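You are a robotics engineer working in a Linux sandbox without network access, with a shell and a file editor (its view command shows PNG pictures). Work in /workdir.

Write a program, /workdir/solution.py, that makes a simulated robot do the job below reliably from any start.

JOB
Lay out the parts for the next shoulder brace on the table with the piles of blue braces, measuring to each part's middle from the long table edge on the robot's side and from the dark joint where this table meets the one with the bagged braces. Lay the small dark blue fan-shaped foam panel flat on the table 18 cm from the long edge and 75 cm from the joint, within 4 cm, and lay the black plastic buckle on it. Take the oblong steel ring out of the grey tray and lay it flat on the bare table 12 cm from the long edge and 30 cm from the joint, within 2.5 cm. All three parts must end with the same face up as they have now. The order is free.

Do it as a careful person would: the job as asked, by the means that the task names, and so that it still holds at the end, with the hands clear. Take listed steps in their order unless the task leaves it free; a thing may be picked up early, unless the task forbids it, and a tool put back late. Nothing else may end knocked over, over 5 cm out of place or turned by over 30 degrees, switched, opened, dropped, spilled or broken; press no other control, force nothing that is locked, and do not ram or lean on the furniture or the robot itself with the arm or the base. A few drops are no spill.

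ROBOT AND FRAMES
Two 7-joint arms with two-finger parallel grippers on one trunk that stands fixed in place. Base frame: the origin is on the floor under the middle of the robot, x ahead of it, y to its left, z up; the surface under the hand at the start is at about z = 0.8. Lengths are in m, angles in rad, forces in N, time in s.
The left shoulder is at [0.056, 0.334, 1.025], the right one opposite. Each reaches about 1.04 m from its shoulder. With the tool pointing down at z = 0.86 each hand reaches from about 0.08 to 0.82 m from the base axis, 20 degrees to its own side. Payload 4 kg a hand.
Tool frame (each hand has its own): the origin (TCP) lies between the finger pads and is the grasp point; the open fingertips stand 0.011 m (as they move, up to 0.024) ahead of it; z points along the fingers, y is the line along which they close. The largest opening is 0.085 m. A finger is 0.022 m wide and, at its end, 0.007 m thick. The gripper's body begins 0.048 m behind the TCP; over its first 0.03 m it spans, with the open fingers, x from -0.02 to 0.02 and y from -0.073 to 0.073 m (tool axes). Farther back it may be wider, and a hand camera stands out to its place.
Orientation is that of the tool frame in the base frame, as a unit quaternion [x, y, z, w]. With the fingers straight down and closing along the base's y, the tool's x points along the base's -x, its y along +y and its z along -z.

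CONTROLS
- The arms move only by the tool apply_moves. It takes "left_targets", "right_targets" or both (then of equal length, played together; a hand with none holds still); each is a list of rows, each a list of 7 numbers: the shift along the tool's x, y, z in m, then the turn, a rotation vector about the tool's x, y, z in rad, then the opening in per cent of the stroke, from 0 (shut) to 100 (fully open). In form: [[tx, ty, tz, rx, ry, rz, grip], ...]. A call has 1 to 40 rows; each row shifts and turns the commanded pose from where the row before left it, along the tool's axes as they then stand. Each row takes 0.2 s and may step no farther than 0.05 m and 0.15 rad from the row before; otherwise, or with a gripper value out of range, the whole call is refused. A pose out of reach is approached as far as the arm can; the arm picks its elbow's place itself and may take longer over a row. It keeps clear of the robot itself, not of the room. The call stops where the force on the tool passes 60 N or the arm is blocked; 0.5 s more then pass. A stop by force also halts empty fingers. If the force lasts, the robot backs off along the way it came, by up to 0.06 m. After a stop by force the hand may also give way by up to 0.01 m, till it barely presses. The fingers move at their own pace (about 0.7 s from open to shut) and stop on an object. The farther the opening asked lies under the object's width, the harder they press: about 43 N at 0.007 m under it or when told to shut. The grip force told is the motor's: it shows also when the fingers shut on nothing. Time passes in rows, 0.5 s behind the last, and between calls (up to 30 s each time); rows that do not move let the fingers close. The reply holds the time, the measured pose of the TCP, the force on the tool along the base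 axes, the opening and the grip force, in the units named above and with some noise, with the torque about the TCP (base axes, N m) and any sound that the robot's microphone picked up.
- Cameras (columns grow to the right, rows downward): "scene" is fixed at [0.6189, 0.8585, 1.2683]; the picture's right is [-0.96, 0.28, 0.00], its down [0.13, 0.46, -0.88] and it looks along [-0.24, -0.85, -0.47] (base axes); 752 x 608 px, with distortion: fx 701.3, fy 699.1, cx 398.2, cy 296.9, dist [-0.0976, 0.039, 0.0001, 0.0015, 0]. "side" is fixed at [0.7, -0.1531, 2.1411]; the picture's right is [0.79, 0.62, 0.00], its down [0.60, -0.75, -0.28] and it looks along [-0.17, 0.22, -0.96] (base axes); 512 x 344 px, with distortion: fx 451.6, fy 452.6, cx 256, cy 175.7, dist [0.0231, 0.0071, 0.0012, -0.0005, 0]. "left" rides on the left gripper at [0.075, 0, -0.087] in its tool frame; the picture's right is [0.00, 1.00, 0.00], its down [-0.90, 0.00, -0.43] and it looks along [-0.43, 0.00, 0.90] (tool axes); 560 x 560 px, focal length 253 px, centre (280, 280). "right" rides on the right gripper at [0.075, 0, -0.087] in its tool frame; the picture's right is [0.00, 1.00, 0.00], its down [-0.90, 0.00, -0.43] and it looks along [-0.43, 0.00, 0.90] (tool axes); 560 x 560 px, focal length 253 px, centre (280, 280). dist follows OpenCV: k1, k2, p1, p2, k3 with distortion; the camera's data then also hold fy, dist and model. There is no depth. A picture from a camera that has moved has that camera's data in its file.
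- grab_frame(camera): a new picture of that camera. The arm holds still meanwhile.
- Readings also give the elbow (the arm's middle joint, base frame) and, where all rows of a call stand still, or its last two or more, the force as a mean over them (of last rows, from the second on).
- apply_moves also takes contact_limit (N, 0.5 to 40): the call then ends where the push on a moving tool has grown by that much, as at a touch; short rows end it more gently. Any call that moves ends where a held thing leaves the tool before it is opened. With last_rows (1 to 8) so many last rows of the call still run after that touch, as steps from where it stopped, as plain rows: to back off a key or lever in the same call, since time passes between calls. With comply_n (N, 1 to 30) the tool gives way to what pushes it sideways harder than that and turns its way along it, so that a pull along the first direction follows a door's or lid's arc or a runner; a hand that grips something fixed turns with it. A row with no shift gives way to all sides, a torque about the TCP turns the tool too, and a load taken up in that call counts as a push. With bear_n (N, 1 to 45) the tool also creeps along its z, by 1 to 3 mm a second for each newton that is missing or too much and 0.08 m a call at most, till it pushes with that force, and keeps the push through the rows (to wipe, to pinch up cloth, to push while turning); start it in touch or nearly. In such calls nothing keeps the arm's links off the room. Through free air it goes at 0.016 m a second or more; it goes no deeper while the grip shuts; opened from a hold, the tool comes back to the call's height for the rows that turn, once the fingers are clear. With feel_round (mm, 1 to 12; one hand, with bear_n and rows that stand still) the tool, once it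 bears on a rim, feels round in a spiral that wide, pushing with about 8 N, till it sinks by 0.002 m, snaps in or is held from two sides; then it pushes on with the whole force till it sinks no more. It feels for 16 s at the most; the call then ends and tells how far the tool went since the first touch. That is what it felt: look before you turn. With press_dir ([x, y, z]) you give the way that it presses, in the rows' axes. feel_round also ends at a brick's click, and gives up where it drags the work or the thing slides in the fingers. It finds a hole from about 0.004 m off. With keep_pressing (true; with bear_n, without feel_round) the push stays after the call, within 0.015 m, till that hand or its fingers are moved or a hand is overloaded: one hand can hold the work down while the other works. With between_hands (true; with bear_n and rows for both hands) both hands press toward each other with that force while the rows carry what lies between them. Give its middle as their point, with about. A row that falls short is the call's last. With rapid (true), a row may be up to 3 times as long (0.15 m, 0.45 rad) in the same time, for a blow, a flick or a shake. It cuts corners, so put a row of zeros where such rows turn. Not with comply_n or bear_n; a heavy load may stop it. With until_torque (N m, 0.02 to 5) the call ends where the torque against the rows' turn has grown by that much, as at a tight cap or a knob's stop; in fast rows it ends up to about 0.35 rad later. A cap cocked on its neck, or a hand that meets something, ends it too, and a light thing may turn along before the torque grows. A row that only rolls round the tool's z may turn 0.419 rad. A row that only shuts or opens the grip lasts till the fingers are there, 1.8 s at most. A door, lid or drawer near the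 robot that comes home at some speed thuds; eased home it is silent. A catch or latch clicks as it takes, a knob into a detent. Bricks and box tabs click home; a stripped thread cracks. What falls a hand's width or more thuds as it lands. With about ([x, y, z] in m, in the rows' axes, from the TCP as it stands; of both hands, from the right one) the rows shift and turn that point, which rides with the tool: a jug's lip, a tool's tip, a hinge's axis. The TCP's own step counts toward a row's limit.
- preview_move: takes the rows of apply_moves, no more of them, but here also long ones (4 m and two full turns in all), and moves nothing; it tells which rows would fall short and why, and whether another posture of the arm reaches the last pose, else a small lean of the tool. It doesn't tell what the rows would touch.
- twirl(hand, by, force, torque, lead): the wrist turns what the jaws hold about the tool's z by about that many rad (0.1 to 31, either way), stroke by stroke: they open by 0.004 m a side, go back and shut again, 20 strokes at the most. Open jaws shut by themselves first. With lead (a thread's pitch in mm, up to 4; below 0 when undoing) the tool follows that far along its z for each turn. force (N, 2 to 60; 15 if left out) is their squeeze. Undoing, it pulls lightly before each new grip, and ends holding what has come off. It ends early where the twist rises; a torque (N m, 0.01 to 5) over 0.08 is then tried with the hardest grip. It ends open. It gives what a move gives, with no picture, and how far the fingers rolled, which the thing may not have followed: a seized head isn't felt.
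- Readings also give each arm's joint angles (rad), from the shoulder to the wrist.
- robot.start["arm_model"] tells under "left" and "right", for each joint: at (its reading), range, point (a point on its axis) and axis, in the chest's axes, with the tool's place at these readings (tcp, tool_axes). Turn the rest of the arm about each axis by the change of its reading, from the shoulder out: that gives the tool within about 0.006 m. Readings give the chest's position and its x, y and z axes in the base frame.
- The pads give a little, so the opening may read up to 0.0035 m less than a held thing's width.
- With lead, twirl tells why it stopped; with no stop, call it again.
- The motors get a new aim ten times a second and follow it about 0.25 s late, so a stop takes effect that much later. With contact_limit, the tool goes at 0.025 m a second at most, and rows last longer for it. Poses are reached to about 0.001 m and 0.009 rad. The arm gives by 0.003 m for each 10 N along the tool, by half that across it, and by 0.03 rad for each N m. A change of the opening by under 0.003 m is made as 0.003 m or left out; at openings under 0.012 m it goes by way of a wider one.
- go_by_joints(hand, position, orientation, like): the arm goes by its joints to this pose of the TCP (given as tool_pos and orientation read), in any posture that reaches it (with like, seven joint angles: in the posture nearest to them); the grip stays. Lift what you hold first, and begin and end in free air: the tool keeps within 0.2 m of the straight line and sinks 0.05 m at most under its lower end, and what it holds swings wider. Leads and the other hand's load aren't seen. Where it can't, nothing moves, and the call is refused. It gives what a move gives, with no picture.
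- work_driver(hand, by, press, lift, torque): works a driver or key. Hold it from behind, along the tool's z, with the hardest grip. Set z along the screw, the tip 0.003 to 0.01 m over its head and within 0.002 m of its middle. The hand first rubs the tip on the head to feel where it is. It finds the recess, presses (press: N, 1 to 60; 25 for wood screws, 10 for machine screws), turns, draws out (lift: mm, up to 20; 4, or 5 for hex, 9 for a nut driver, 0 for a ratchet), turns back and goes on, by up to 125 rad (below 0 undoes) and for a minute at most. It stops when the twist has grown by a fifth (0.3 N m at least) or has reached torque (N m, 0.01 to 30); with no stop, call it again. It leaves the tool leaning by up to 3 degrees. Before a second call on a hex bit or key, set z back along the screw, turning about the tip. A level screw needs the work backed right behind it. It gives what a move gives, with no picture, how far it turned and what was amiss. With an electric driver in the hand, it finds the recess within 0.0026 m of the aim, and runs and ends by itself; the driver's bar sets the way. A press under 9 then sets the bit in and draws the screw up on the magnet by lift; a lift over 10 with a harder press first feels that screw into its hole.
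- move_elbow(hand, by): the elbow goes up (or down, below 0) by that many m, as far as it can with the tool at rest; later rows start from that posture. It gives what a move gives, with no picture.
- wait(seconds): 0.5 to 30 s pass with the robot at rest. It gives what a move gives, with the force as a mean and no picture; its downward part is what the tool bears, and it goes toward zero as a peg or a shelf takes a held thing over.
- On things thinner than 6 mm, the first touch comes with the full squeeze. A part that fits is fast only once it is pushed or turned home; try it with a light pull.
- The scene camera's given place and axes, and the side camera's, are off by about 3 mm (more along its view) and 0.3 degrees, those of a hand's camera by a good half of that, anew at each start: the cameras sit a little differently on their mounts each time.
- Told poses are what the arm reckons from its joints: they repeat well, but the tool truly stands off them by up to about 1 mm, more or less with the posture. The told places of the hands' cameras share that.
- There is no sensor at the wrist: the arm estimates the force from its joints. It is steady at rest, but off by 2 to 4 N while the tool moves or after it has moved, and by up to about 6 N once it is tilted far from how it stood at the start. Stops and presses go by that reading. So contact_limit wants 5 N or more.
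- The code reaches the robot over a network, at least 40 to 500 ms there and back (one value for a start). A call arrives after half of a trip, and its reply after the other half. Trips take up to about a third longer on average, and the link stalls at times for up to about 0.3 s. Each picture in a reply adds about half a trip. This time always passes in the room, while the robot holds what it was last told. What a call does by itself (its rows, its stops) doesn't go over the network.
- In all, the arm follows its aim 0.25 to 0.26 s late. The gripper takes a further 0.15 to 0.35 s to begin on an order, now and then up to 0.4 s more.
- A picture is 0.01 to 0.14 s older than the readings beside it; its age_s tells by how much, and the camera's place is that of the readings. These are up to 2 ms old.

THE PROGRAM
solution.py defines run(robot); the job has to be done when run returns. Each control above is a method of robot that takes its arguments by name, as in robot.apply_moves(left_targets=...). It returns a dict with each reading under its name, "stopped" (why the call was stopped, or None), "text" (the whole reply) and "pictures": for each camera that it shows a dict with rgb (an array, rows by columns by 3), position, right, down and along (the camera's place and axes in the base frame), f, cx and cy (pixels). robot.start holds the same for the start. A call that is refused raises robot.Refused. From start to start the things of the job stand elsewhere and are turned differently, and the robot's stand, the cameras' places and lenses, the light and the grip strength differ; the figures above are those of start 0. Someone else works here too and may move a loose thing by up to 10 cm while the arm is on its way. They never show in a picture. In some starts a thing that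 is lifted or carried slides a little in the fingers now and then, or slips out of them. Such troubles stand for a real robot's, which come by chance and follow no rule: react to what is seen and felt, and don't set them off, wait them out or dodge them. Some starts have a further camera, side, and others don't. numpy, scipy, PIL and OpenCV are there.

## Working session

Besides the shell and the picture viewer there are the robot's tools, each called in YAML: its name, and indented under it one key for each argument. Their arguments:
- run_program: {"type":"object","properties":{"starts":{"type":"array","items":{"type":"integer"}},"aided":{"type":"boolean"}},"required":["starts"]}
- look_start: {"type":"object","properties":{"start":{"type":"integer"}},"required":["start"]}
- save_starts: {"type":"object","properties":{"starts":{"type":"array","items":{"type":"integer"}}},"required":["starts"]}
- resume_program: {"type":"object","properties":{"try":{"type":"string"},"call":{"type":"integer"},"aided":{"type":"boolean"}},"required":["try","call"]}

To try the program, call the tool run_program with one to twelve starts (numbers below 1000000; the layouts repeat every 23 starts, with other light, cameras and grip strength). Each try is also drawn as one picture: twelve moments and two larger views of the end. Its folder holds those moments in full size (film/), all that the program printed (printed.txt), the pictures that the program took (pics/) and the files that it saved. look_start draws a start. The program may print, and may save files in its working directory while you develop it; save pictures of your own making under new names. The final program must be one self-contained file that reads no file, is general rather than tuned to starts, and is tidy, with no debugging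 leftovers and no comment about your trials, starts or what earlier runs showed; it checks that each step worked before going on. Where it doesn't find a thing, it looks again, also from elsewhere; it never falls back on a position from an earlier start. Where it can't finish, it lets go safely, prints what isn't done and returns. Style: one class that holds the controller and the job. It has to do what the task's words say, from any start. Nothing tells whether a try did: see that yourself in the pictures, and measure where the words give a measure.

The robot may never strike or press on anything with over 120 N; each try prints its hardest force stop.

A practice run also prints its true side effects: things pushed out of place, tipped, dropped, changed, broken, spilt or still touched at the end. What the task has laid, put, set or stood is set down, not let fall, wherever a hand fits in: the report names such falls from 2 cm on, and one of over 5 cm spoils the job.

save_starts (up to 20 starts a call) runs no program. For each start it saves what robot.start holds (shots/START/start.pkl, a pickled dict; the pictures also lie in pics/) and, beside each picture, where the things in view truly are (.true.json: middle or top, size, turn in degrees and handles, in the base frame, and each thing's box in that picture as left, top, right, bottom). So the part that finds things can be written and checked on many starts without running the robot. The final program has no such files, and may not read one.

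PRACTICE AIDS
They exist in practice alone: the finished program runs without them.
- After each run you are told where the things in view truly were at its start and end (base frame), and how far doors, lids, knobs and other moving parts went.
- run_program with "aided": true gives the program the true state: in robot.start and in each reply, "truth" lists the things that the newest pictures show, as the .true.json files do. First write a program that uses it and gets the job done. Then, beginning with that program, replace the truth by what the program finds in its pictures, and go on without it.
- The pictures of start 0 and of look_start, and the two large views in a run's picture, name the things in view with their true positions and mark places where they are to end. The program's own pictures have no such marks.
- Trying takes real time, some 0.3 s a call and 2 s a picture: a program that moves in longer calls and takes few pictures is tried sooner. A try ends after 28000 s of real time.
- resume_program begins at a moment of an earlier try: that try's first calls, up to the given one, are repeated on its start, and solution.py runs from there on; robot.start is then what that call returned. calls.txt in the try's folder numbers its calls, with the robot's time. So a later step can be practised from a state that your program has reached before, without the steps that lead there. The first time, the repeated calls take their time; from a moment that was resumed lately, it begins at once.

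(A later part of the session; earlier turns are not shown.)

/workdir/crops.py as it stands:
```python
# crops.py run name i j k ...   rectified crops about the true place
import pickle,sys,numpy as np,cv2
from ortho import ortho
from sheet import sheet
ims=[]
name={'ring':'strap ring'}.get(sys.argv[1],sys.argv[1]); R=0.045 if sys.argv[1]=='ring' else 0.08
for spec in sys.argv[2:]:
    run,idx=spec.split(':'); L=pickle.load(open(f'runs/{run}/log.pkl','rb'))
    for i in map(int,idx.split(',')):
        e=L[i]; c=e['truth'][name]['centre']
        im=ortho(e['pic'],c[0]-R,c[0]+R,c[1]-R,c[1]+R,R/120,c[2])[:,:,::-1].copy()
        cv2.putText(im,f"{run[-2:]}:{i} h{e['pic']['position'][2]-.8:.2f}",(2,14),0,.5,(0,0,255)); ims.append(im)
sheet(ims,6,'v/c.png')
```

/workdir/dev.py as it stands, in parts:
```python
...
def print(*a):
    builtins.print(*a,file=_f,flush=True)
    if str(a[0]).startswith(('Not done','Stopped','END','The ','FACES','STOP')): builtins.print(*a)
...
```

View /workdir/v/a.png

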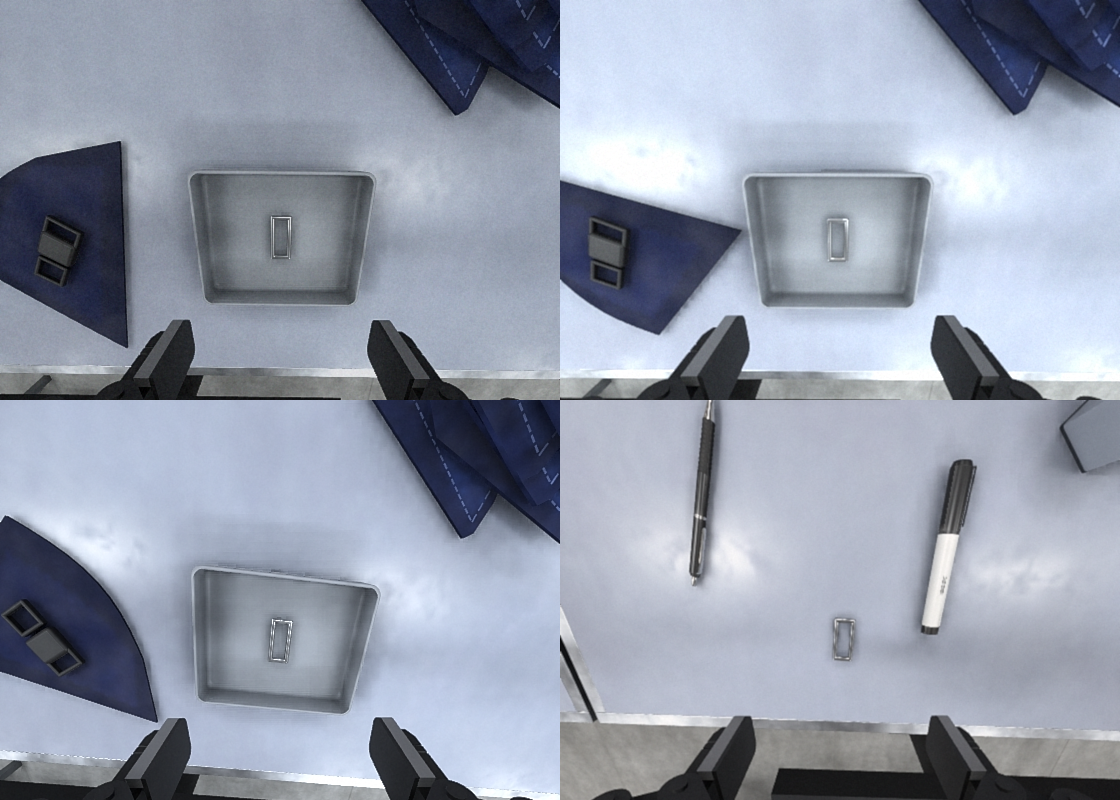

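```bash
cd /workdir && cat evalring.py; python3 crops.py ring 015_start7:0,3,14,17,18,19,20,21,22 015_start3:0,14,15,16,17,18,20,22,25 015_start5:16,17,18 010_start7:18,19,24
```

```text
import pickle,sys,glob,time,numpy as np,cv2
from multiprocessing import Pool
from ortho import project
cv2.setNumThreads(1)
exec(open('head.py').read()+open('job.py').read()+open('vis.py').read())
class R: start={}
def data():
    for run,idx in (('008_start0',[2,13,14,15,16,17,18,19,20,21,22,23,24,31,44,46,47]),('008_start3',[2,15,16,17,18,19,20,21,22,23,114,115,116,117,118,119,120,121,122,135])):
        L=pickle.load(open(f'runs/{run}/log.pkl','rb'))
        for i in idx: yield run,i,L[i]['pic'],np.array(L[i]['truth']['strap ring']['centre']),L[-1]['corner']
    for f in sorted(glob.glob('runs/007_*/log.pkl')):
        L=pickle.load(open(f,'rb')); T={a['name']:a for a in L[0]['truth']}; c=T['empty grey tray']['centre']
        for i in (0,5,7):
            e=L[i]; e['pic']['opening']=e['width']; T.update({a['name']:a for a in e['truth']})
            yield f[5:-8],i,e['pic'],np.array(T['strap ring']['centre']),np.array([c[0]-.2,c[1]+.98])
def hp(light,cell):
    l=np.log(light+.1); return cv2.GaussianBlur(np.abs(l-cv2.GaussianBlur(l,(0,0),0.0015/cell)),(0,0),0.001/cell)
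F={'l':lambda l,b,c:np.log(l+.1),'l-2b':lambda l,b,c:np.log(l+.1)-2*b,'l-4b':lambda l,b,c:.7*np.log(l+.1)-3*b,'b':lambda l,b,c:-3*b,'l-2b+hp':lambda l,b,c:.7*np.log(l+.1)-2*b+2*hp(l,c)}
def one(d):
    run,i,p,c,corner=d
    j=BraceLayout(R); j.corner=corner; j.table_axes=np.array([[1.,0],[0,-1]])
    cell=0.0012; low,high=j.window(p)
    l,b,seen=j.shades(p,low,high,cell,c[2]-.8+.001); g=j.grid(low,high,cell); seen=seen&(j.table_coordinates(g)[...,0]>0)
    near=np.linalg.norm(g-c[:2],axis=-1)<0.045
    out=f"{run[4:]:8} {i:3} h{p['position'][2]-.8:.2f} "
    for n,f in F.items():
        v=f(l,b,cell).astype(np.float32)
        if near.any():
            r,cc=np.where(near); sl=np.s_[r.min():r.max(),cc.min():cc.max()]
            t=j.best_match('ring',v[sl],seen[sl],cell,np.arange(0,np.pi,np.pi/48))[0]
        else: t=0
        fa=j.best_match('ring',v,seen&~near,cell,np.arange(0,np.pi,np.pi/24))[0]
        out+=f'| {t:5.2f} {fa:4.2f} '
    return out
if __name__=='__main__':
    print(list(F))
    with Pool(2) as P:
        for o in P.imap(one,data()): print(o)
```

View /workdir/v/c.png

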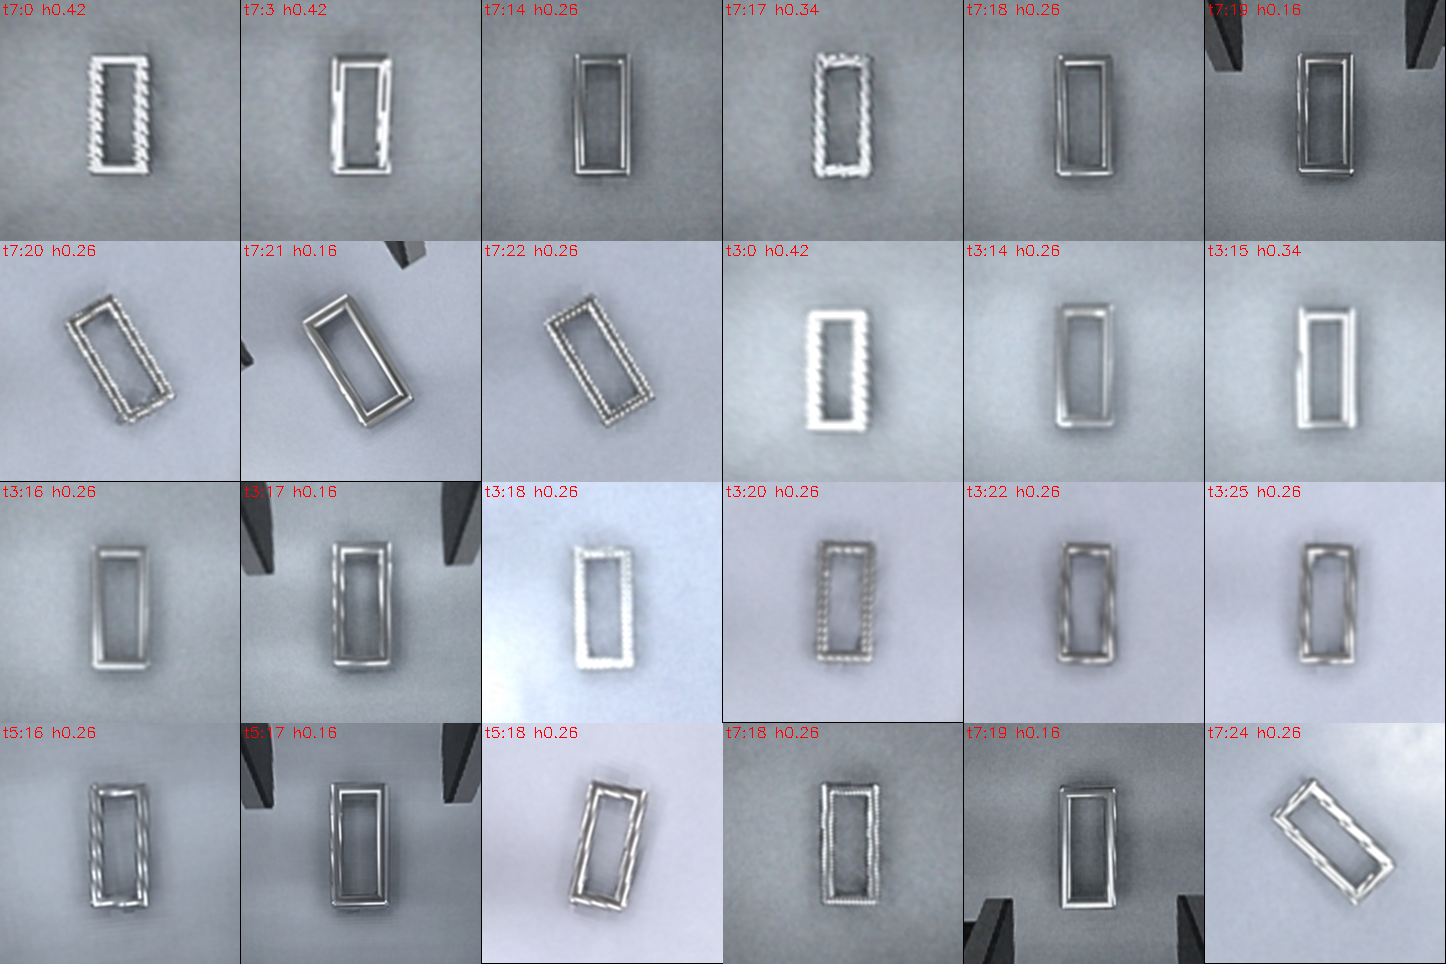

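run_program:
  starts: [1,2,4,8,11,12,14,16,19,22]
  aided: true

```text
start 1: the program ran to its end; ended at 317 s after 123 calls; force stops 0; side effects: none; picture: runs/016_start1/film.png
truly, at the start (base frame, m): foam panel middle [0.495, 0.006, 0.805], turned -86.0 degrees; buckle middle [0.441, 0.42, 0.805], turned 129.0 degrees; strap ring middle [0.55, -0.33, 0.806], turned 0.0 degrees; marker pen middle [0.55, 0.26, 0.809], turned 0.0 degrees; blue date stamp middle [0.668, 0.141, 0.825], turned -42.0 degrees; empty grey tray middle [0.55, -0.33, 0.817], turned 0.0 degrees; pen middle [0.585, 0.47, 0.805], turned -17.0 degrees
truly, at the end (base frame, m): foam panel middle [0.517, -0.089, 0.804]; buckle middle [0.527, -0.1, 0.814], turned 131.0 degrees; strap ring middle [0.468, 0.35, 0.802], turned -1.0 degrees; pen middle [0.585, 0.47, 0.805], turned -17.0 degrees; empty grey tray middle [0.55, -0.33, 0.817], turned 0.0 degrees
The buckle slipped out of the fingers; whether it kept its face up can't be seen.
END t 315.5 cpu 58 corner [0.348 0.650] pics 26
FACES {'foam panel': None, 'buckle': 0, 'strap ring': 0}

start 2: the program ran to its end; ended at 266 s after 102 calls; force stops 0; side effects: none; picture: runs/016_start2/film.png
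truly, at the start (base frame, m): foam panel middle [0.481, 0.09, 0.805], turned 0.0 degrees; buckle middle [0.465, 0.366, 0.805], turned -116.0 degrees; strap ring middle [0.55, -0.33, 0.806], turned 0.0 degrees; marker pen middle [0.55, 0.26, 0.809], turned 0.0 degrees; blue date stamp middle [0.668, 0.141, 0.825], turned -42.0 degrees; pen middle [0.585, 0.47, 0.805], turned -17.0 degrees; empty grey tray middle [0.55, -0.33, 0.817], turned 0.0 degrees
truly, at the end (base frame, m): foam panel middle [0.516, -0.107, 0.804]; buckle middle [0.527, -0.098, 0.814], turned -145.0 degrees; strap ring middle [0.47, 0.35, 0.802], turned -3.0 degrees; pen middle [0.585, 0.47, 0.805], turned -17.0 degrees; empty grey tray middle [0.55, -0.33, 0.817], turned 0.0 degrees
END t 265.3 cpu 52 corner [0.347 0.650] pics 22
FACES {'foam panel': None, 'buckle': 0, 'strap ring': 0}

start 4: the program ran to its end; ended at 3128 s after 1232 calls; force stops 0; side effects: none; picture: runs/016_start4/film.png
truly, at the start (base frame, m): foam panel middle [0.463, 0.171, 0.805], turned -11.0 degrees; buckle middle [0.506, 0.385, 0.805], turned 115.0 degrees; strap ring middle [0.55, -0.28, 0.806], turned 0.0 degrees; marker pen middle [0.55, 0.31, 0.809], turned 0.0 degrees; empty grey tray middle [0.55, -0.28, 0.817], turned 0.0 degrees; blue date stamp middle [0.668, 0.191, 0.825], turned -42.0 degrees; pen middle [0.585, 0.52, 0.805], turned -17.0 degrees
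truly, at the end (base frame, m): foam panel middle [0.494, 0.029, 0.804]; buckle middle [0.507, 0.039, 0.814], turned 148.0 degrees; strap ring middle [0.469, 0.397, 0.802], turned -27.0 degrees; pen middle [0.585, 0.52, 0.805], turned -17.0 degrees
Not done: the panel at its place (the panel was not found).
Not done: the buckle on the panel (moved, but not checked again).
Not done: the ring at its place (moved, but not checked again).
END t 3125.5 cpu 555 corner [0.352 0.697] pics 188
FACES {'foam panel': None, 'buckle': 0, 'strap ring': 0}

start 8: the program ran to its end; ended at 283 s after 102 calls; force stops 0; side effects: none; picture: runs/016_start8/film.png
truly, at the start (base frame, m): foam panel middle [0.531, 0.09, 0.805], turned 0.0 degrees; buckle middle [0.751, 0.25, 0.805], turned -84.0 degrees; strap ring middle [0.6, -0.33, 0.806], turned 0.0 degrees; marker pen middle [0.6, 0.26, 0.809], turned 0.0 degrees; pen middle [0.635, 0.47, 0.805], turned -17.0 degrees; blue date stamp middle [0.718, 0.141, 0.825], turned -42.0 degrees; empty grey tray middle [0.6, -0.33, 0.817], turned 0.0 degrees
truly, at the end (base frame, m): foam panel middle [0.568, -0.105, 0.804]; buckle middle [0.582, -0.097, 0.814], turned -54.0 degrees; strap ring middle [0.52, 0.349, 0.802], turned -5.0 degrees; pen middle [0.635, 0.47, 0.805], turned -17.0 degrees
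END t 282.2 cpu 53 corner [0.402 0.649] pics 22
FACES {'foam panel': None, 'buckle': 0, 'strap ring': 0}

start 11: the program ran to its end; ended at 259 s after 102 calls; force stops 0; side effects: none; picture: runs/016_start11/film.png
truly, at the start (base frame, m): foam panel middle [0.531, 0.09, 0.805], turned 0.0 degrees; buckle middle [0.577, 0.313, 0.805], turned 157.0 degrees; strap ring middle [0.6, -0.33, 0.806], turned 0.0 degrees; marker pen middle [0.6, 0.26, 0.809], turned 0.0 degrees; pen middle [0.635, 0.47, 0.805], turned -17.0 degrees; blue date stamp middle [0.718, 0.141, 0.825], turned -42.0 degrees; empty grey tray middle [0.6, -0.33, 0.817], turned 0.0 degrees
truly, at the end (base frame, m): foam panel middle [0.568, -0.107, 0.804]; buckle middle [0.583, -0.099, 0.814], turned 159.0 degrees; strap ring middle [0.52, 0.351, 0.802], turned -1.0 degrees; pen middle [0.635, 0.47, 0.805], turned -17.0 degrees
END t 258.5 cpu 53 corner [0.402 0.650] pics 22
FACES {'foam panel': None, 'buckle': 0, 'strap ring': 0}

start 12: the program ran to its end; ended at 296 s after 114 calls; force stops 0; side effects: none; picture: runs/016_start12/film.png
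truly, at the start (base frame, m): foam panel middle [0.494, 0.15, 0.805], turned 90.0 degrees; buckle middle [0.475, 0.401, 0.805], turned -152.0 degrees; strap ring middle [0.55, -0.28, 0.806], turned 0.0 degrees; empty grey tray middle [0.55, -0.28, 0.817], turned 0.0 degrees; marker pen middle [0.55, 0.31, 0.809], turned 0.0 degrees; pen middle [0.585, 0.52, 0.805], turned -17.0 degrees; blue date stamp middle [0.668, 0.191, 0.825], turned -42.0 degrees
truly, at the end (base frame, m): foam panel middle [0.537, -0.062, 0.804]; buckle middle [0.528, -0.049, 0.814], turned -156.0 degrees; strap ring middle [0.47, 0.397, 0.802], turned 24.0 degrees; pen middle [0.585, 0.52, 0.805], turned -17.0 degrees
The ring slipped out of the fingers; whether it kept its face up can't be seen.
The ring slipped out of the fingers; whether it kept its face up can't be seen.
END t 294.6 cpu 56 corner [0.349 0.697] pics 24
FACES {'foam panel': None, 'buckle': 0, 'strap ring': 0}

start 14: the program ran to its end; ended at 314 s after 110 calls; force stops 0; side effects: none; picture: runs/016_start14/film.png
truly, at the start (base frame, m): foam panel middle [0.517, -0.035, 0.805], turned 176.0 degrees; buckle middle [0.751, 0.539, 0.805], turned 47.0 degrees; strap ring middle [0.55, -0.33, 0.806], turned 0.0 degrees; marker pen middle [0.55, 0.26, 0.809], turned 0.0 degrees; empty grey tray middle [0.55, -0.33, 0.817], turned 0.0 degrees; pen middle [0.585, 0.47, 0.805], turned -17.0 degrees; blue date stamp middle [0.668, 0.141, 0.825], turned -42.0 degrees
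truly, at the end (base frame, m): foam panel middle [0.544, -0.092, 0.804]; buckle middle [0.53, -0.098, 0.814], turned -15.0 degrees; strap ring middle [0.473, 0.35, 0.802], turned 31.0 degrees; pen middle [0.585, 0.47, 0.805], turned -17.0 degrees; empty grey tray middle [0.55, -0.33, 0.817], turned 0.0 degrees
END t 312.5 cpu 56 corner [0.352 0.649] pics 24
FACES {'foam panel': None, 'buckle': 0, 'strap ring': 0}

start 16: the program ran to its end; ended at 373 s after 138 calls; force stops 0; side effects: none; picture: runs/016_start16/film.png
truly, at the start (base frame, m): foam panel middle [0.462, 0.04, 0.805], turned -93.0 degrees; buckle middle [0.742, 0.545, 0.805], turned -88.0 degrees; strap ring middle [0.55, -0.33, 0.806], turned 0.0 degrees; marker pen middle [0.55, 0.26, 0.809], turned 0.0 degrees; blue date stamp middle [0.668, 0.141, 0.825], turned -42.0 degrees; pen middle [0.585, 0.47, 0.805], turned -17.0 degrees; empty grey tray middle [0.55, -0.33, 0.817], turned 0.0 degrees
truly, at the end (base frame, m): foam panel middle [0.522, -0.086, 0.804]; buckle middle [0.534, -0.099, 0.814], turned -164.0 degrees; strap ring middle [0.469, 0.352, 0.802], turned -4.0 degrees; pen middle [0.585, 0.47, 0.805], turned -17.0 degrees; empty grey tray middle [0.55, -0.33, 0.817], turned 0.0 degrees
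The buckle slipped out of the fingers; whether it kept its face up can't be seen.
The ring slipped out of the fingers; whether it kept its face up can't be seen.
END t 371.2 cpu 59 corner [0.349 0.651] pics 28
FACES {'foam panel': None, 'buckle': 0, 'strap ring': 0}

start 19: the program ran to its end; ended at 281 s after 107 calls; force stops 0; side effects: none; picture: runs/016_start19/film.png
truly, at the start (base frame, m): foam panel middle [0.45, 0.109, 0.805], turned -15.0 degrees; buckle middle [0.509, 0.441, 0.805], turned -154.0 degrees; strap ring middle [0.55, -0.28, 0.806], turned 0.0 degrees; marker pen middle [0.55, 0.31, 0.809], turned 0.0 degrees; blue date stamp middle [0.668, 0.191, 0.825], turned -42.0 degrees; pen middle [0.585, 0.52, 0.805], turned -17.0 degrees; empty grey tray middle [0.55, -0.28, 0.817], turned 0.0 degrees
truly, at the end (base frame, m): foam panel middle [0.517, -0.056, 0.804]; buckle middle [0.532, -0.048, 0.814], turned 145.0 degrees; strap ring middle [0.469, 0.396, 0.802], turned 14.0 degrees; pen middle [0.585, 0.52, 0.805], turned -17.0 degrees
The ring slipped out of the fingers; whether it kept its face up can't be seen.
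END t 279.6 cpu 55 corner [0.350 0.696] pics 24
FACES {'foam panel': None, 'buckle': 0, 'strap ring': 0}

start 22: the program ran to its end; ended at 302 s after 116 calls; force stops 0; side effects: none; picture: runs/016_start22/film.png
truly, at the start (base frame, m): foam panel middle [0.531, 0.09, 0.805], turned 0.0 degrees; buckle middle [0.76, 0.586, 0.805], turned 47.0 degrees; strap ring middle [0.6, -0.33, 0.806], turned 0.0 degrees; marker pen middle [0.6, 0.26, 0.809], turned 0.0 degrees; empty grey tray middle [0.6, -0.33, 0.817], turned 0.0 degrees; blue date stamp middle [0.718, 0.141, 0.825], turned -42.0 degrees
truly, at the end (base frame, m): foam panel middle [0.568, -0.107, 0.804]; buckle middle [0.575, -0.098, 0.814], turned -15.0 degrees; strap ring middle [0.521, 0.349, 0.802], turned -8.0 degrees; pen middle [0.635, 0.47, 0.805], turned -17.0 degrees
The ring slipped out of the fingers; whether it kept its face up can't be seen.
END t 301.1 cpu 56 corner [0.398 0.649] pics 24
FACES {'foam panel': None, 'buckle': 0, 'strap ring': 0}
```

```bash
cd /workdir; cut -c1-150 runs/016_start4/trace.txt | grep -v -E "^Done|plan_grip|  pic" | head -40; for s in 1 2 8 11 12 14 16 19 22; do echo == $s; grep -E "SHORT|PREVIEW|STOP|False w|nudge" runs/016_start$s/trace.txt | cut -c1-140; done
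```

```text
47 survey () {'tray': '[0.548 -0.278 1.571]', 'buckle': '[0.505 0.386 2.007]', 'ring': '[0.548 -0.277 0.000]'} panel [0.474 0.159]
88 touch left [0.432 0.358 0.823 3.205 -0.000] -> -0.0003 F [0.0, 0.6, 0.6]
107 touch left [0.473 0.158 0.827 2.744 -0.000] -> 0.0060 F [-1.5, -0.3, 1.1]
107 panel_is_still {} -> True
SHORT left [0.530 -0.053 0.824 2.751 -0.003] [0.506 0.040 0.824 2.753 -0.001] None q7 -1.038 ['left hand out of reach, approached as far as the arm ca
  slid; force [-2.1, 2.9, 3.4]
113 slide left panel [0.055 -0.211] -> None
147 touch left [0.502 0.045 0.827 2.566 -0.000] -> 0.0066 F [-0.8, 0.8, 3.1]
147 panel_is_still {} -> True
SHORT left [0.529 -0.052 0.824 2.568 -0.004] [0.504 0.038 0.825 2.568 -0.002] None q7 -0.88 ['left hand out of reach, approached as far as the arm can
  slid; force [-1.8, 1.7, 4.9]
149 slide left panel [0.027 -0.098] -> None
184 touch left [0.503 0.039 0.827 2.558 -0.000] -> 0.0067 F [-0.2, -0.2, 3.0]
184 panel_is_still {} -> True
SHORT left [0.529 -0.052 0.824 2.561 0.004] [0.503 0.039 0.825 2.561 0.003] None q7 -0.85 ['left hand out of reach, approached as far as the arm can: 
  slid; force [0.5, 0.2, 4.1]
186 slide left panel [0.025 -0.091] -> None
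218 touch left [0.503 0.039 0.827 2.558 -0.000] -> None F [-1.3, -0.2, -0.8]
SHORT left [0.466 0.063 1.138 2.558 -0.000] [0.470 0.061 1.102 2.564 -0.010] None q7 -0.634 ['left hand out of reach, approached as far as the arm can
SHORT left [0.505 0.036 0.869 2.556 0.000] [0.504 0.037 0.879 2.551 -0.005] None q7 -0.799 ['left hand out of reach, approached as far as the arm can:
237 touch left [0.505 0.036 0.827 2.556 -0.000] -> None F [-0.1, 0.8, 0.0]
SHORT left [0.467 0.061 1.138 2.556 -0.000] [0.474 0.058 1.084 2.558 -0.007] None q7 -0.602 ['left hand out of reach, approached as far as the arm can
SHORT left [0.467 0.061 1.138 2.556 -0.000] [0.464 0.064 1.117 2.555 -0.002] None q7 -0.578 ['left hand out of reach, approached as far as the arm can
SHORT left [0.465 0.014 1.138 3.656 -0.000] [0.454 0.061 1.123 2.836 -0.011] None q7 -0.845 ['left hand out of reach, approached as far as the arm can
SHORT left [0.465 0.014 1.138 3.656 -0.000] [0.445 0.059 1.127 2.824 -0.013] None q7 -0.799 ['left hand out of reach, approached as far as the arm can
SHORT left [0.510 0.081 1.138 1.456 -0.000] [0.485 0.079 1.134 1.779 -0.005] None q7 0.319 ['left hand out of reach, approached as far as the arm can:
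SHORT left [0.510 0.081 1.138 1.456 -0.000] [0.495 0.085 1.137 1.735 -0.014] None q7 0.405 ['left hand out of reach, approached as far as the arm can:
SHORT left [0.507 -0.009 1.138 4.756 0.000] [0.483 0.077 1.137 2.618 -0.012] None q7 -0.51 ['left hand out of reach, approached as far as the arm can:
SHORT left [0.507 -0.009 1.138 4.756 0.000] [0.475 0.073 1.138 2.967 -0.013] None q7 -0.906 ['left hand out of reach, approached as far as the arm can
SHORT left [0.467 0.061 1.178 2.556 -0.000] [0.461 0.075 1.153 2.576 -0.010] None q7 -0.532 ['left hand out of reach, approached as far as the arm can
SHORT left [0.467 0.061 1.178 2.556 -0.000] [0.454 0.077 1.164 2.566 -0.008] None q7 -0.552 ['left hand out of reach, approached as far as the arm can
SHORT left [0.465 0.014 1.178 3.656 -0.000] [0.444 0.074 1.167 2.786 -0.010] None q7 -0.723 ['left hand out of reach, approached as far as the arm can
SHORT left [0.465 0.014 1.178 3.656 -0.000] [0.436 0.070 1.170 2.794 -0.007] None q7 -0.754 ['left hand out of reach, approached as far as the arm can
SHORT left [0.510 0.081 1.178 1.456 -0.000] [0.457 0.082 1.173 2.109 -0.009] None q7 0.01 ['left hand out of reach, approached as far as the arm can: 
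SHORT left [0.510 0.081 1.178 1.456 -0.000] [0.469 0.089 1.175 2.087 -0.013] None q7 0.047 ['left hand out of reach, approached as far as the arm can:
SHORT left [0.505 0.019 1.181 4.756 0.075] [0.461 0.088 1.177 2.828 -0.004] None q7 -0.763 ['left hand out of reach, approached as far as the arm can:
SHORT left [0.505 0.019 1.181 4.756 0.075] [0.456 0.086 1.178 3.001 0.003] None q7 -0.859 ['left hand out of reach, approached as far as the arm can: 
343 survey ([(-0.06, 0.1)],) {'tray': '[0.550 -0.277 1.571]', 'buckle': '[0.505 0.384 2.007]', 'ring': '[0.548 -0.277 -0.022]'} panel [0.504 0.040]
SHORT left [0.505 0.036 0.869 2.556 0.000] [0.502 0.039 0.887 2.564 0.001] None q7 -0.798 ['left hand out of reach, approached as far as the arm can: 
385 touch left [0.505 0.036 0.827 2.556 -0.000] -> None F [-1.8, 2.0, 0.9]
== 1
SHORT left [0.526 -0.099 0.850 2.253 0.000] [0.426 0.037 0.851 2.253 0.001] stopped in row 15 (left hand): the held thing left the tool; the
154 carry left [0.526 -0.099] -> False w 0.022
164 pick left buckle [0.424 0.122 0.820 2.268 -0.000] 0.0560 0.0340 -> False w 0.056
== 2
== 8
== 11
== 12
SHORT right [0.438 0.210 0.836 3.122 0.006] [0.410 -0.019 0.851 3.118 0.004] stopped in row 14 (right hand): the held thing left the tool; t
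197 carry right [0.438 0.210] -> False w 0.0099
SHORT left [0.468 0.397 0.836 3.554 0.002] [0.466 0.398 0.834 3.565 0.001] stopped in row 18 (left hand): the held thing left the tool; the 
234 carry left [0.468 0.397] -> False w 0.0099
== 14
== 16
SHORT left [0.527 -0.094 0.851 2.618 -0.074] [0.484 0.110 0.835 3.188 -0.078] stopped in row 19 (left hand): the held thing left the tool; t
185 carry left [0.528 -0.095] -> False w 0.0224
SHORT left [0.468 0.351 0.836 3.188 0.002] [0.420 0.291 0.837 3.188 0.000] stopped in row 5 (left hand): the held thing left the tool; the c
304 carry left [0.468 0.351] -> False w 0.0104
== 19
136 pick left buckle [0.508 0.438 0.820 3.577 -0.000] 0.0560 0.0340 -> False w 0.0559
SHORT right [0.444 0.206 0.836 3.643 -0.008] [0.438 0.149 0.836 3.587 -0.003] stopped in row 18 (right hand): the held thing left the tool; 
207 carry right [0.444 0.206] -> False w 0.0104
== 22
SHORT left [0.518 0.349 0.836 3.012 -0.002] [0.518 0.349 0.836 3.012 -0.000] stopped in row 9 (left hand): the held thing left the tool; the
240 carry left [0.518 0.349] -> False w 0.0096
```

```bash
cd /workdir && python3 - <<'E'
import pickle,numpy as np,cv2
L=pickle.load(open(f'runs/016_start4/log.pkl','rb'))
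ims=[]
for i in (4,8,9,10,11,12):
    im=L[i]['pic']['rgb'][:420].copy(); cv2.putText(im,str(i),(5,25),0,1,(255,0,0),2); ims.append(im)
    print(i,L[i]['hand'],np.round(L[i]['pic']['position'],2),L[i]['truth']['foam panel'])
cv2.imwrite('v/a.png',cv2.resize(np.vstack([np.hstack(ims[:3]),np.hstack(ims[3:])])[...,::-1],None,fx=.8,fy=.8))
E
```

```text
4 left [0.53 0.2  1.22] {'name': 'foam panel', 'centre': [0.463, 0.171, 0.805], 'size': [0.238, 0.19, 0.009], 'yaw': -11.0, 'tilt': 0, 'foot_top_z': [0.8, 0.809]}
8 left [0.5  0.15 1.22] {'name': 'foam panel', 'centre': [0.463, 0.171, 0.805], 'size': [0.238, 0.19, 0.009], 'yaw': -11.0, 'tilt': 0, 'foot_top_z': [0.8, 0.809]}
9 left [0.54 0.13 0.91] {'name': 'foam panel', 'centre': [0.46, 0.153, 0.804], 'corners': [[0.464, 0.258, 0.804], [0.336, 0.123, 0.804], [0.557, 0.046, 0.806], [0.552, 0.187, 0.804]], 'top_z': 0.809}
10 right [ 0.55 -0.04  1.23] {'name': 'foam panel', 'centre': [0.49, 0.037, 0.804], 'corners': [[0.492, 0.143, 0.806], [0.365, 0.007, 0.805], [0.59, -0.069, 0.806], [0.583, 0.072, 0.806]], 'top_z': 0.808}
11 left [0.56 0.01 0.91] {'name': 'foam panel', 'centre': [0.49, 0.037, 0.804], 'corners': [[0.493, 0.142, 0.804], [0.366, 0.006, 0.805], [0.589, -0.069, 0.806], [0.582, 0.072, 0.804]], 'top_z': 0.809}
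12 right [ 0.55 -0.04  1.22] {'name': 'foam panel', 'centre': [0.492, 0.031, 0.804], 'corners': [[0.495, 0.137, 0.806], [0.366, 0.002, 0.805], [0.591, -0.076, 0.806], [0.585, 0.065, 0.806]], 'top_z': 0.808}
```

View /workdir/v/a.png

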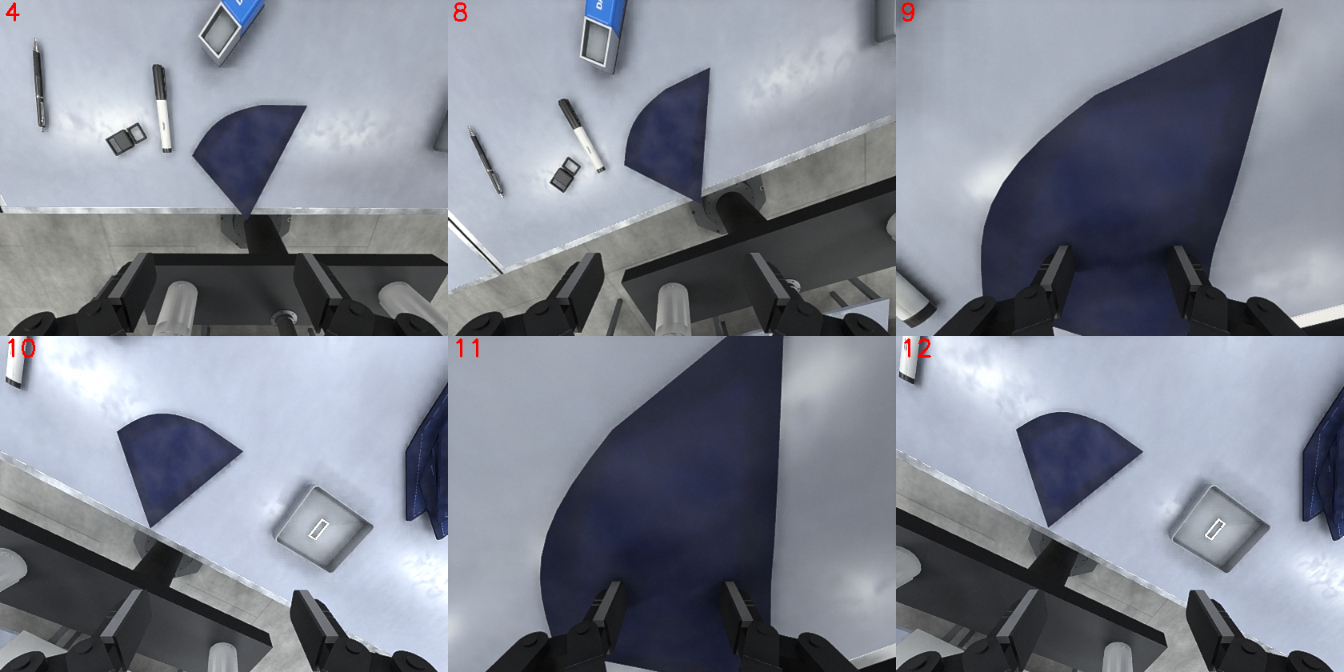

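```bash
cd /workdir && grep -m2 SHORT runs/016_start4/trace.txt; grep -m3 PREVIEW runs/016_start4/trace.txt; python3 - <<'E'
import pickle,glob,numpy as np
np.set_printoptions(precision=3,suppress=True,linewidth=200)
for s in (0,4,5,12,19):
    try: S=pickle.load(open(f'shots/{s}/start.pkl','rb'))
    except Exception as e: print(s,e); continue
    print(s,S['left_joint angles'],S['left_elbow'],S['left_tool_pos'],S['right_joint angles'],S['right_elbow'])
print(np.array(S['arm_model']['left']['range']).T)
E
sed -n 20,45p runs/016_start4/calls.txt | tr '\n' ';'
```

```text
SHORT left [0.530 -0.053 0.824 2.751 -0.003] [0.506 0.040 0.824 2.753 -0.001] None q7 -1.038 ['left hand out of reach, approached as far as the arm can: row 20 (row 20: joint 1 at its end (1 is at the shoulder); short by 0.006 m and 0.0 rad)']
SHORT left [0.529 -0.052 0.824 2.568 -0.004] [0.504 0.038 0.825 2.568 -0.002] None q7 -0.88 ['left hand out of reach, approached as far as the arm can: row 3 (row 3: joint 1 at its end (1 is at the shoulder); short by 0.005 m and 0.0 rad)']
PREVIEW [0.529 -0.052 0.831 1.987 0.002] left hand would fall short: row 8, 9, 10 (row 8: joint 1 at its end (1 is at the shoulder); short by 0.005 m and 0.0 rad; another posture of the arm reaches the last pose)
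PREVIEW [0.529 -0.052 0.831 2.510 0.002] left hand would fall short: row 8, 9, 10 (row 8: joint 1 at its end (1 is at the shoulder); short by 0.005 m and 0.0 rad; another posture of the arm reaches the last pose)
PREVIEW [0.529 -0.052 0.831 1.463 0.002] left hand would fall short: row 8, 9, 10 (row 8: joint 1 at its end (1 is at the shoulder); short by 0.005 m and 0.0 rad; another posture of the arm reaches the last pose)
0 [-0.721, 0.461, -1.243, 1.511, 0.436, 1.478, 2.611] [0.1899, 0.4569, 1.404] [0.458, 0.2935, 1.0692] [0.3, 0.4, -0.387, 1.375, 0.15, 1.393, 2.456] [0.216, -0.288, 1.4128]
4 [2.313, -0.735, 1.351, 1.48, 0.735, 1.785, 2.3] [0.255, 0.5281, 1.3408] [0.455, 0.2959, 1.1024] [0.253, 0.353, -0.41, 1.257, 0.138, 1.559, 2.499] [0.2002, -0.3, 1.421]
5 [0.637, 0.524, 1.175, 1.361, -0.48, 1.562, -2.655] [0.2391, 0.21, 1.386] [0.5194, 0.3518, 1.0715] [0.127, 0.351, -0.565, 1.271, 0.185, 1.571, 2.475] [0.201, -0.318, 1.421]
12 [1.031, 0.298, 1.405, 1.501, -0.293, 1.588, -2.782] [0.1362, 0.2239, 1.4249] [0.4325, 0.3294, 1.1194] [0.25, 0.435, -0.483, 1.412, 0.202, 1.344, 2.402] [0.2311, -0.2928, 1.4081]
19 [1.025, 0.428, 1.41, 1.623, -0.426, 1.456, -2.719] [0.1631, 0.181, 1.4049] [0.4504, 0.3034, 1.0571] [0.639, 0.311, -0.136, 1.571, 0.044, 1.262, 2.358] [0.166, -0.258, 1.4262]
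[[-3.054 -2.199 -3.054  0.035 -3.054 -2.042 -3.054]
 [ 3.054  2.199  3.054  2.531  3.054  2.042  3.054]]
20 83.1 s apply_moves;21 87.9 s apply_moves;22 89.9 s apply_moves;23 92.0 s apply_moves;24 95.8 s apply_moves;25 96.3 s grab_frame;26 98.4 s apply_moves;27 102.0 s apply_moves;28 107.0 s apply_moves;29 107.4 s grab_frame;30 112.9 s apply_moves;31 114.6 s apply_moves;32 116.5 s apply_moves;33 122.2 s apply_moves;34 127.1 s apply_moves;35 127.7 s grab_frame;36 134.2 s apply_moves;37 136.1 s apply_moves;38 141.9 s apply_moves;39 146.9 s apply_moves;40 147.4 s grab_frame;41 149.4 s apply_moves;42 151.3 s apply_moves;43 153.4 s apply_moves;44 158.9 s apply_moves;45 164.0 s apply_moves;
```

```bash
cd /workdir && ls runs/016_start4/film; cat > x1.py <<'E'
def run(robot):
    r=robot.wait(seconds=0.5)
    for k in ('left_tool_pos','left_joint angles','left_elbow','right_tool_pos','right_joint angles','right_elbow'): print(k,r[k])
    from scipy.spatial.transform import Rotation as R
    d=R.from_quat(r['left_orientation']).inv().apply([0.03,-0.1,0.0])
    print(robot.preview_move(left_targets=[[*d.tolist(),0,0,0,70]])['text'])
    robot.grab_frame(camera='scene')
E
cp x1.py solution.py; grep -n " 11[0-9]\.[0-9] s" runs/016_start4/calls.txt | head
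```

```text
00_0s.png
01_88s.png
02_171s.png
03_274s.png
04_462s.png
05_729s.png
06_1109s.png
07_1365s.png
08_1681s.png
09_2080s.png
10_2692s.png
11_3128s.png
30:30 112.9 s apply_moves
31:31 114.6 s apply_moves
32:32 116.5 s apply_moves
```

```bash
cd /workdir && python3 - <<'E'
import pickle,glob,numpy as np,os
np.set_printoptions(precision=2,suppress=True,linewidth=200)
for s in sorted(int(x) for x in os.listdir('shots')):
    S=pickle.load(open(f'shots/{s}/start.pkl','rb'))
    print(s,np.array(S['left_joint angles']),np.array(S['left_tool_pos']),np.array(S['right_joint angles']),np.array(S['right_tool_pos']))
for h in ('left','right'):
    m=S['arm_model'][h]; print(h,m.keys()); 
    for k in m: print(k,np.array(m[k]).tolist() if k in('at','tcp') else np.array(m[k]).round(2).tolist() if k in('axis','point') else '')
E
```

```text
0 [-0.72  0.46 -1.24  1.51  0.44  1.48  2.61] [0.46 0.29 1.07] [ 0.3   0.4  -0.39  1.38  0.15  1.39  2.46] [ 0.45 -0.09  1.05]
1 [-0.33  0.42 -0.82  1.42  0.3   1.43  2.65] [0.49 0.24 1.06] [ 0.14  0.39 -0.55  1.45  0.2   1.36  2.44] [ 0.45 -0.11  1.04]
2 [-0.66  0.48 -1.26  1.41  0.45  1.57  2.58] [0.47 0.28 1.09] [ 0.38  0.41 -0.33  1.26  0.13  1.49  2.46] [ 0.45 -0.07  1.08]
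3 [ 0.11  0.26 -0.44  1.38  0.11  1.52  2.6 ] [0.43 0.16 1.11] [-0.16  0.3  -0.79  1.47  0.21  1.46  2.51] [ 0.43 -0.17  1.08]
4 [ 2.31 -0.73  1.35  1.48  0.73  1.78  2.3 ] [0.46 0.3  1.1 ] [ 0.25  0.35 -0.41  1.26  0.14  1.56  2.5 ] [ 0.45 -0.11  1.11]
5 [ 0.64  0.52  1.18  1.36 -0.48  1.56 -2.65] [0.52 0.35 1.07] [ 0.13  0.35 -0.56  1.27  0.18  1.57  2.48] [ 0.44 -0.12  1.11]
6 [-0.04  0.22 -0.52  1.55  0.11  1.4   2.65] [0.42 0.19 1.07] [-0.29  0.28 -0.87  1.54  0.22  1.42  2.55] [ 0.42 -0.19  1.08]
7 [-0.78  0.58 -1.77  1.54  0.57  1.71  2.2 ] [0.39 0.24 1.12] [ 0.03  0.37 -0.66  1.45  0.23  1.4   2.44] [ 0.44 -0.13  1.06]
8 [-0.21  0.29 -0.42  1.63  0.12  1.25  2.9 ] [0.46 0.28 1.02] [ 0.09  0.33 -0.56  1.35  0.17  1.51  2.5 ] [ 0.44 -0.13  1.1 ]
9 [-0.41  0.18 -0.85  1.56  0.14  1.46  2.69] [0.4  0.22 1.1 ] [ 0.27  0.37 -0.42  1.25  0.15  1.55  2.48] [ 0.45 -0.1   1.1 ]
10 [-0.14  0.31 -0.42  1.48  0.13  1.38  2.85] [0.48 0.26 1.06] [-0.05  0.26 -0.62  1.39  0.15  1.54  2.58] [ 0.43 -0.17  1.11]
11 [-0.73  0.53 -1.27  1.63  0.51  1.37  2.53] [0.46 0.29 1.02] [ 0.23  0.36 -0.43  1.38  0.15  1.44  2.48] [ 0.45 -0.11  1.07]
12 [ 1.03  0.3   1.41  1.5  -0.29  1.59 -2.78] [0.43 0.33 1.12] [ 0.25  0.43 -0.48  1.41  0.2   1.34  2.4 ] [ 0.45 -0.08  1.03]
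13 [ 0.34  0.49  0.84  1.45 -0.37  1.36 -2.63] [0.52 0.41 1.02] [ 0.25  0.37 -0.44  1.24  0.15  1.56  2.48] [ 0.45 -0.1   1.11]
14 [ 0.86  0.23  1.07  1.51 -0.2   1.52 -2.94] [0.44 0.31 1.11] [-0.07  0.35 -0.73  1.51  0.24  1.37  2.46] [ 0.44 -0.15  1.05]
15 [ 0.48  0.64  1.18  1.41 -0.59  1.47 -2.47] [0.54 0.41 1.01] [ 0.45  0.41 -0.24  1.18  0.09  1.57  2.48] [ 0.45 -0.06  1.1 ]
16 [-0.56  0.4  -1.01  1.49  0.34  1.44  2.68] [0.47 0.28 1.06] [ 0.25  0.37 -0.43  1.34  0.15  1.46  2.48] [ 0.45 -0.1   1.07]
17 [-0.11  0.25 -0.66  1.4   0.15  1.54  2.6 ] [0.42 0.18 1.12] [-0.08  0.33 -0.73  1.5   0.22  1.4   2.48] [ 0.43 -0.15  1.06]
18 [-0.59  0.45 -1.17  1.39  0.41  1.56  2.61] [0.47 0.27 1.1 ] [ 0.09  0.32 -0.57  1.29  0.17  1.58  2.51] [ 0.44 -0.13  1.12]
19 [ 1.02  0.43  1.41  1.62 -0.43  1.46 -2.72] [0.45 0.3  1.06] [ 0.64  0.31 -0.14  1.57  0.04  1.26  2.36] [ 0.37 -0.04  1.02]
20 [-0.34  0.38 -0.7   1.57  0.25  1.29  2.74] [0.48 0.26 1.02] [ 0.14  0.38 -0.55  1.44  0.2   1.38  2.45] [ 0.45 -0.11  1.05]
21 [-0.56  0.42 -1.04  1.47  0.36  1.46  2.65] [0.47 0.27 1.07] [-0.02  0.58 -0.7   1.31  0.36  1.38  2.47] [ 0.52 -0.14  1.01]
22 [-0.46  0.19 -0.92  1.52  0.15  1.51  2.68] [0.4  0.22 1.11] [ 0.59  0.29 -0.19  1.55  0.06  1.31  2.36] [ 0.37 -0.05  1.04]
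23 [-0.73  0.46 -1.26  1.5   0.44  1.49  2.61] [0.46 0.29 1.07] [ 0.72  0.26 -0.01  1.4   0.    1.49  2.41] [ 0.37 -0.05  1.1 ]
24 [-0.39  0.51 -0.96  1.51  0.42  1.35  2.54] [0.49 0.23 1.02] [-0.07  0.32 -0.72  1.42  0.21  1.48  2.5 ] [ 0.43 -0.15  1.09]
25 [ 2.33 -0.78  1.37  1.55  0.77  1.73  2.26] [0.46 0.29 1.07] [ 0.07  0.58 -0.61  1.26  0.33  1.4   2.49] [ 0.53 -0.13  1.02]
left dict_keys(['at', 'range', 'point', 'axis', 'slides', 'tcp', 'tool_axes'])
at [2.3267, -0.7751, 1.36939, 1.54758, 0.76742, 1.72683, 2.25723]
range 
point [[0.06, 0.33, -0.13], [0.06, 0.33, 0.0], [0.17, 0.43, 0.15], [0.27, 0.53, 0.3], [0.39, 0.37, 0.34], [0.46, 0.29, 0.36], [0.46, 0.29, 0.19]]
axis [[0.0, 0.0, -1.0], [0.73, -0.69, 0.0], [0.48, 0.51, 0.71], [0.63, 0.37, -0.69], [0.63, -0.76, 0.16], [0.77, 0.63, 0.0], [0.0, -0.0, -1.0]]
slides 
tcp [0.4593, 0.2908, 0.049]
tool_axes 
right dict_keys(['at', 'range', 'point', 'axis', 'slides', 'tcp', 'tool_axes'])
at [0.06545, 0.57578, -0.61366, 1.261, 0.32411, 1.4008, 2.48622]
range 
point [[0.06, -0.33, -0.13], [0.06, -0.34, 0.0], [0.18, -0.33, 0.18], [0.29, -0.32, 0.35], [0.45, -0.19, 0.32], [0.53, -0.13, 0.3], [0.53, -0.13, 0.14]]
axis [[0.0, 0.0, 1.0], [-0.07, 1.0, 0.0], [-0.54, -0.04, -0.84], [-0.54, 0.78, 0.31], [-0.78, -0.6, 0.17], [-0.61, 0.79, -0.0], [-0.0, -0.0, 1.0]]
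slides 
tcp [0.5283, -0.1275, -0.0055]
tool_axes 
```

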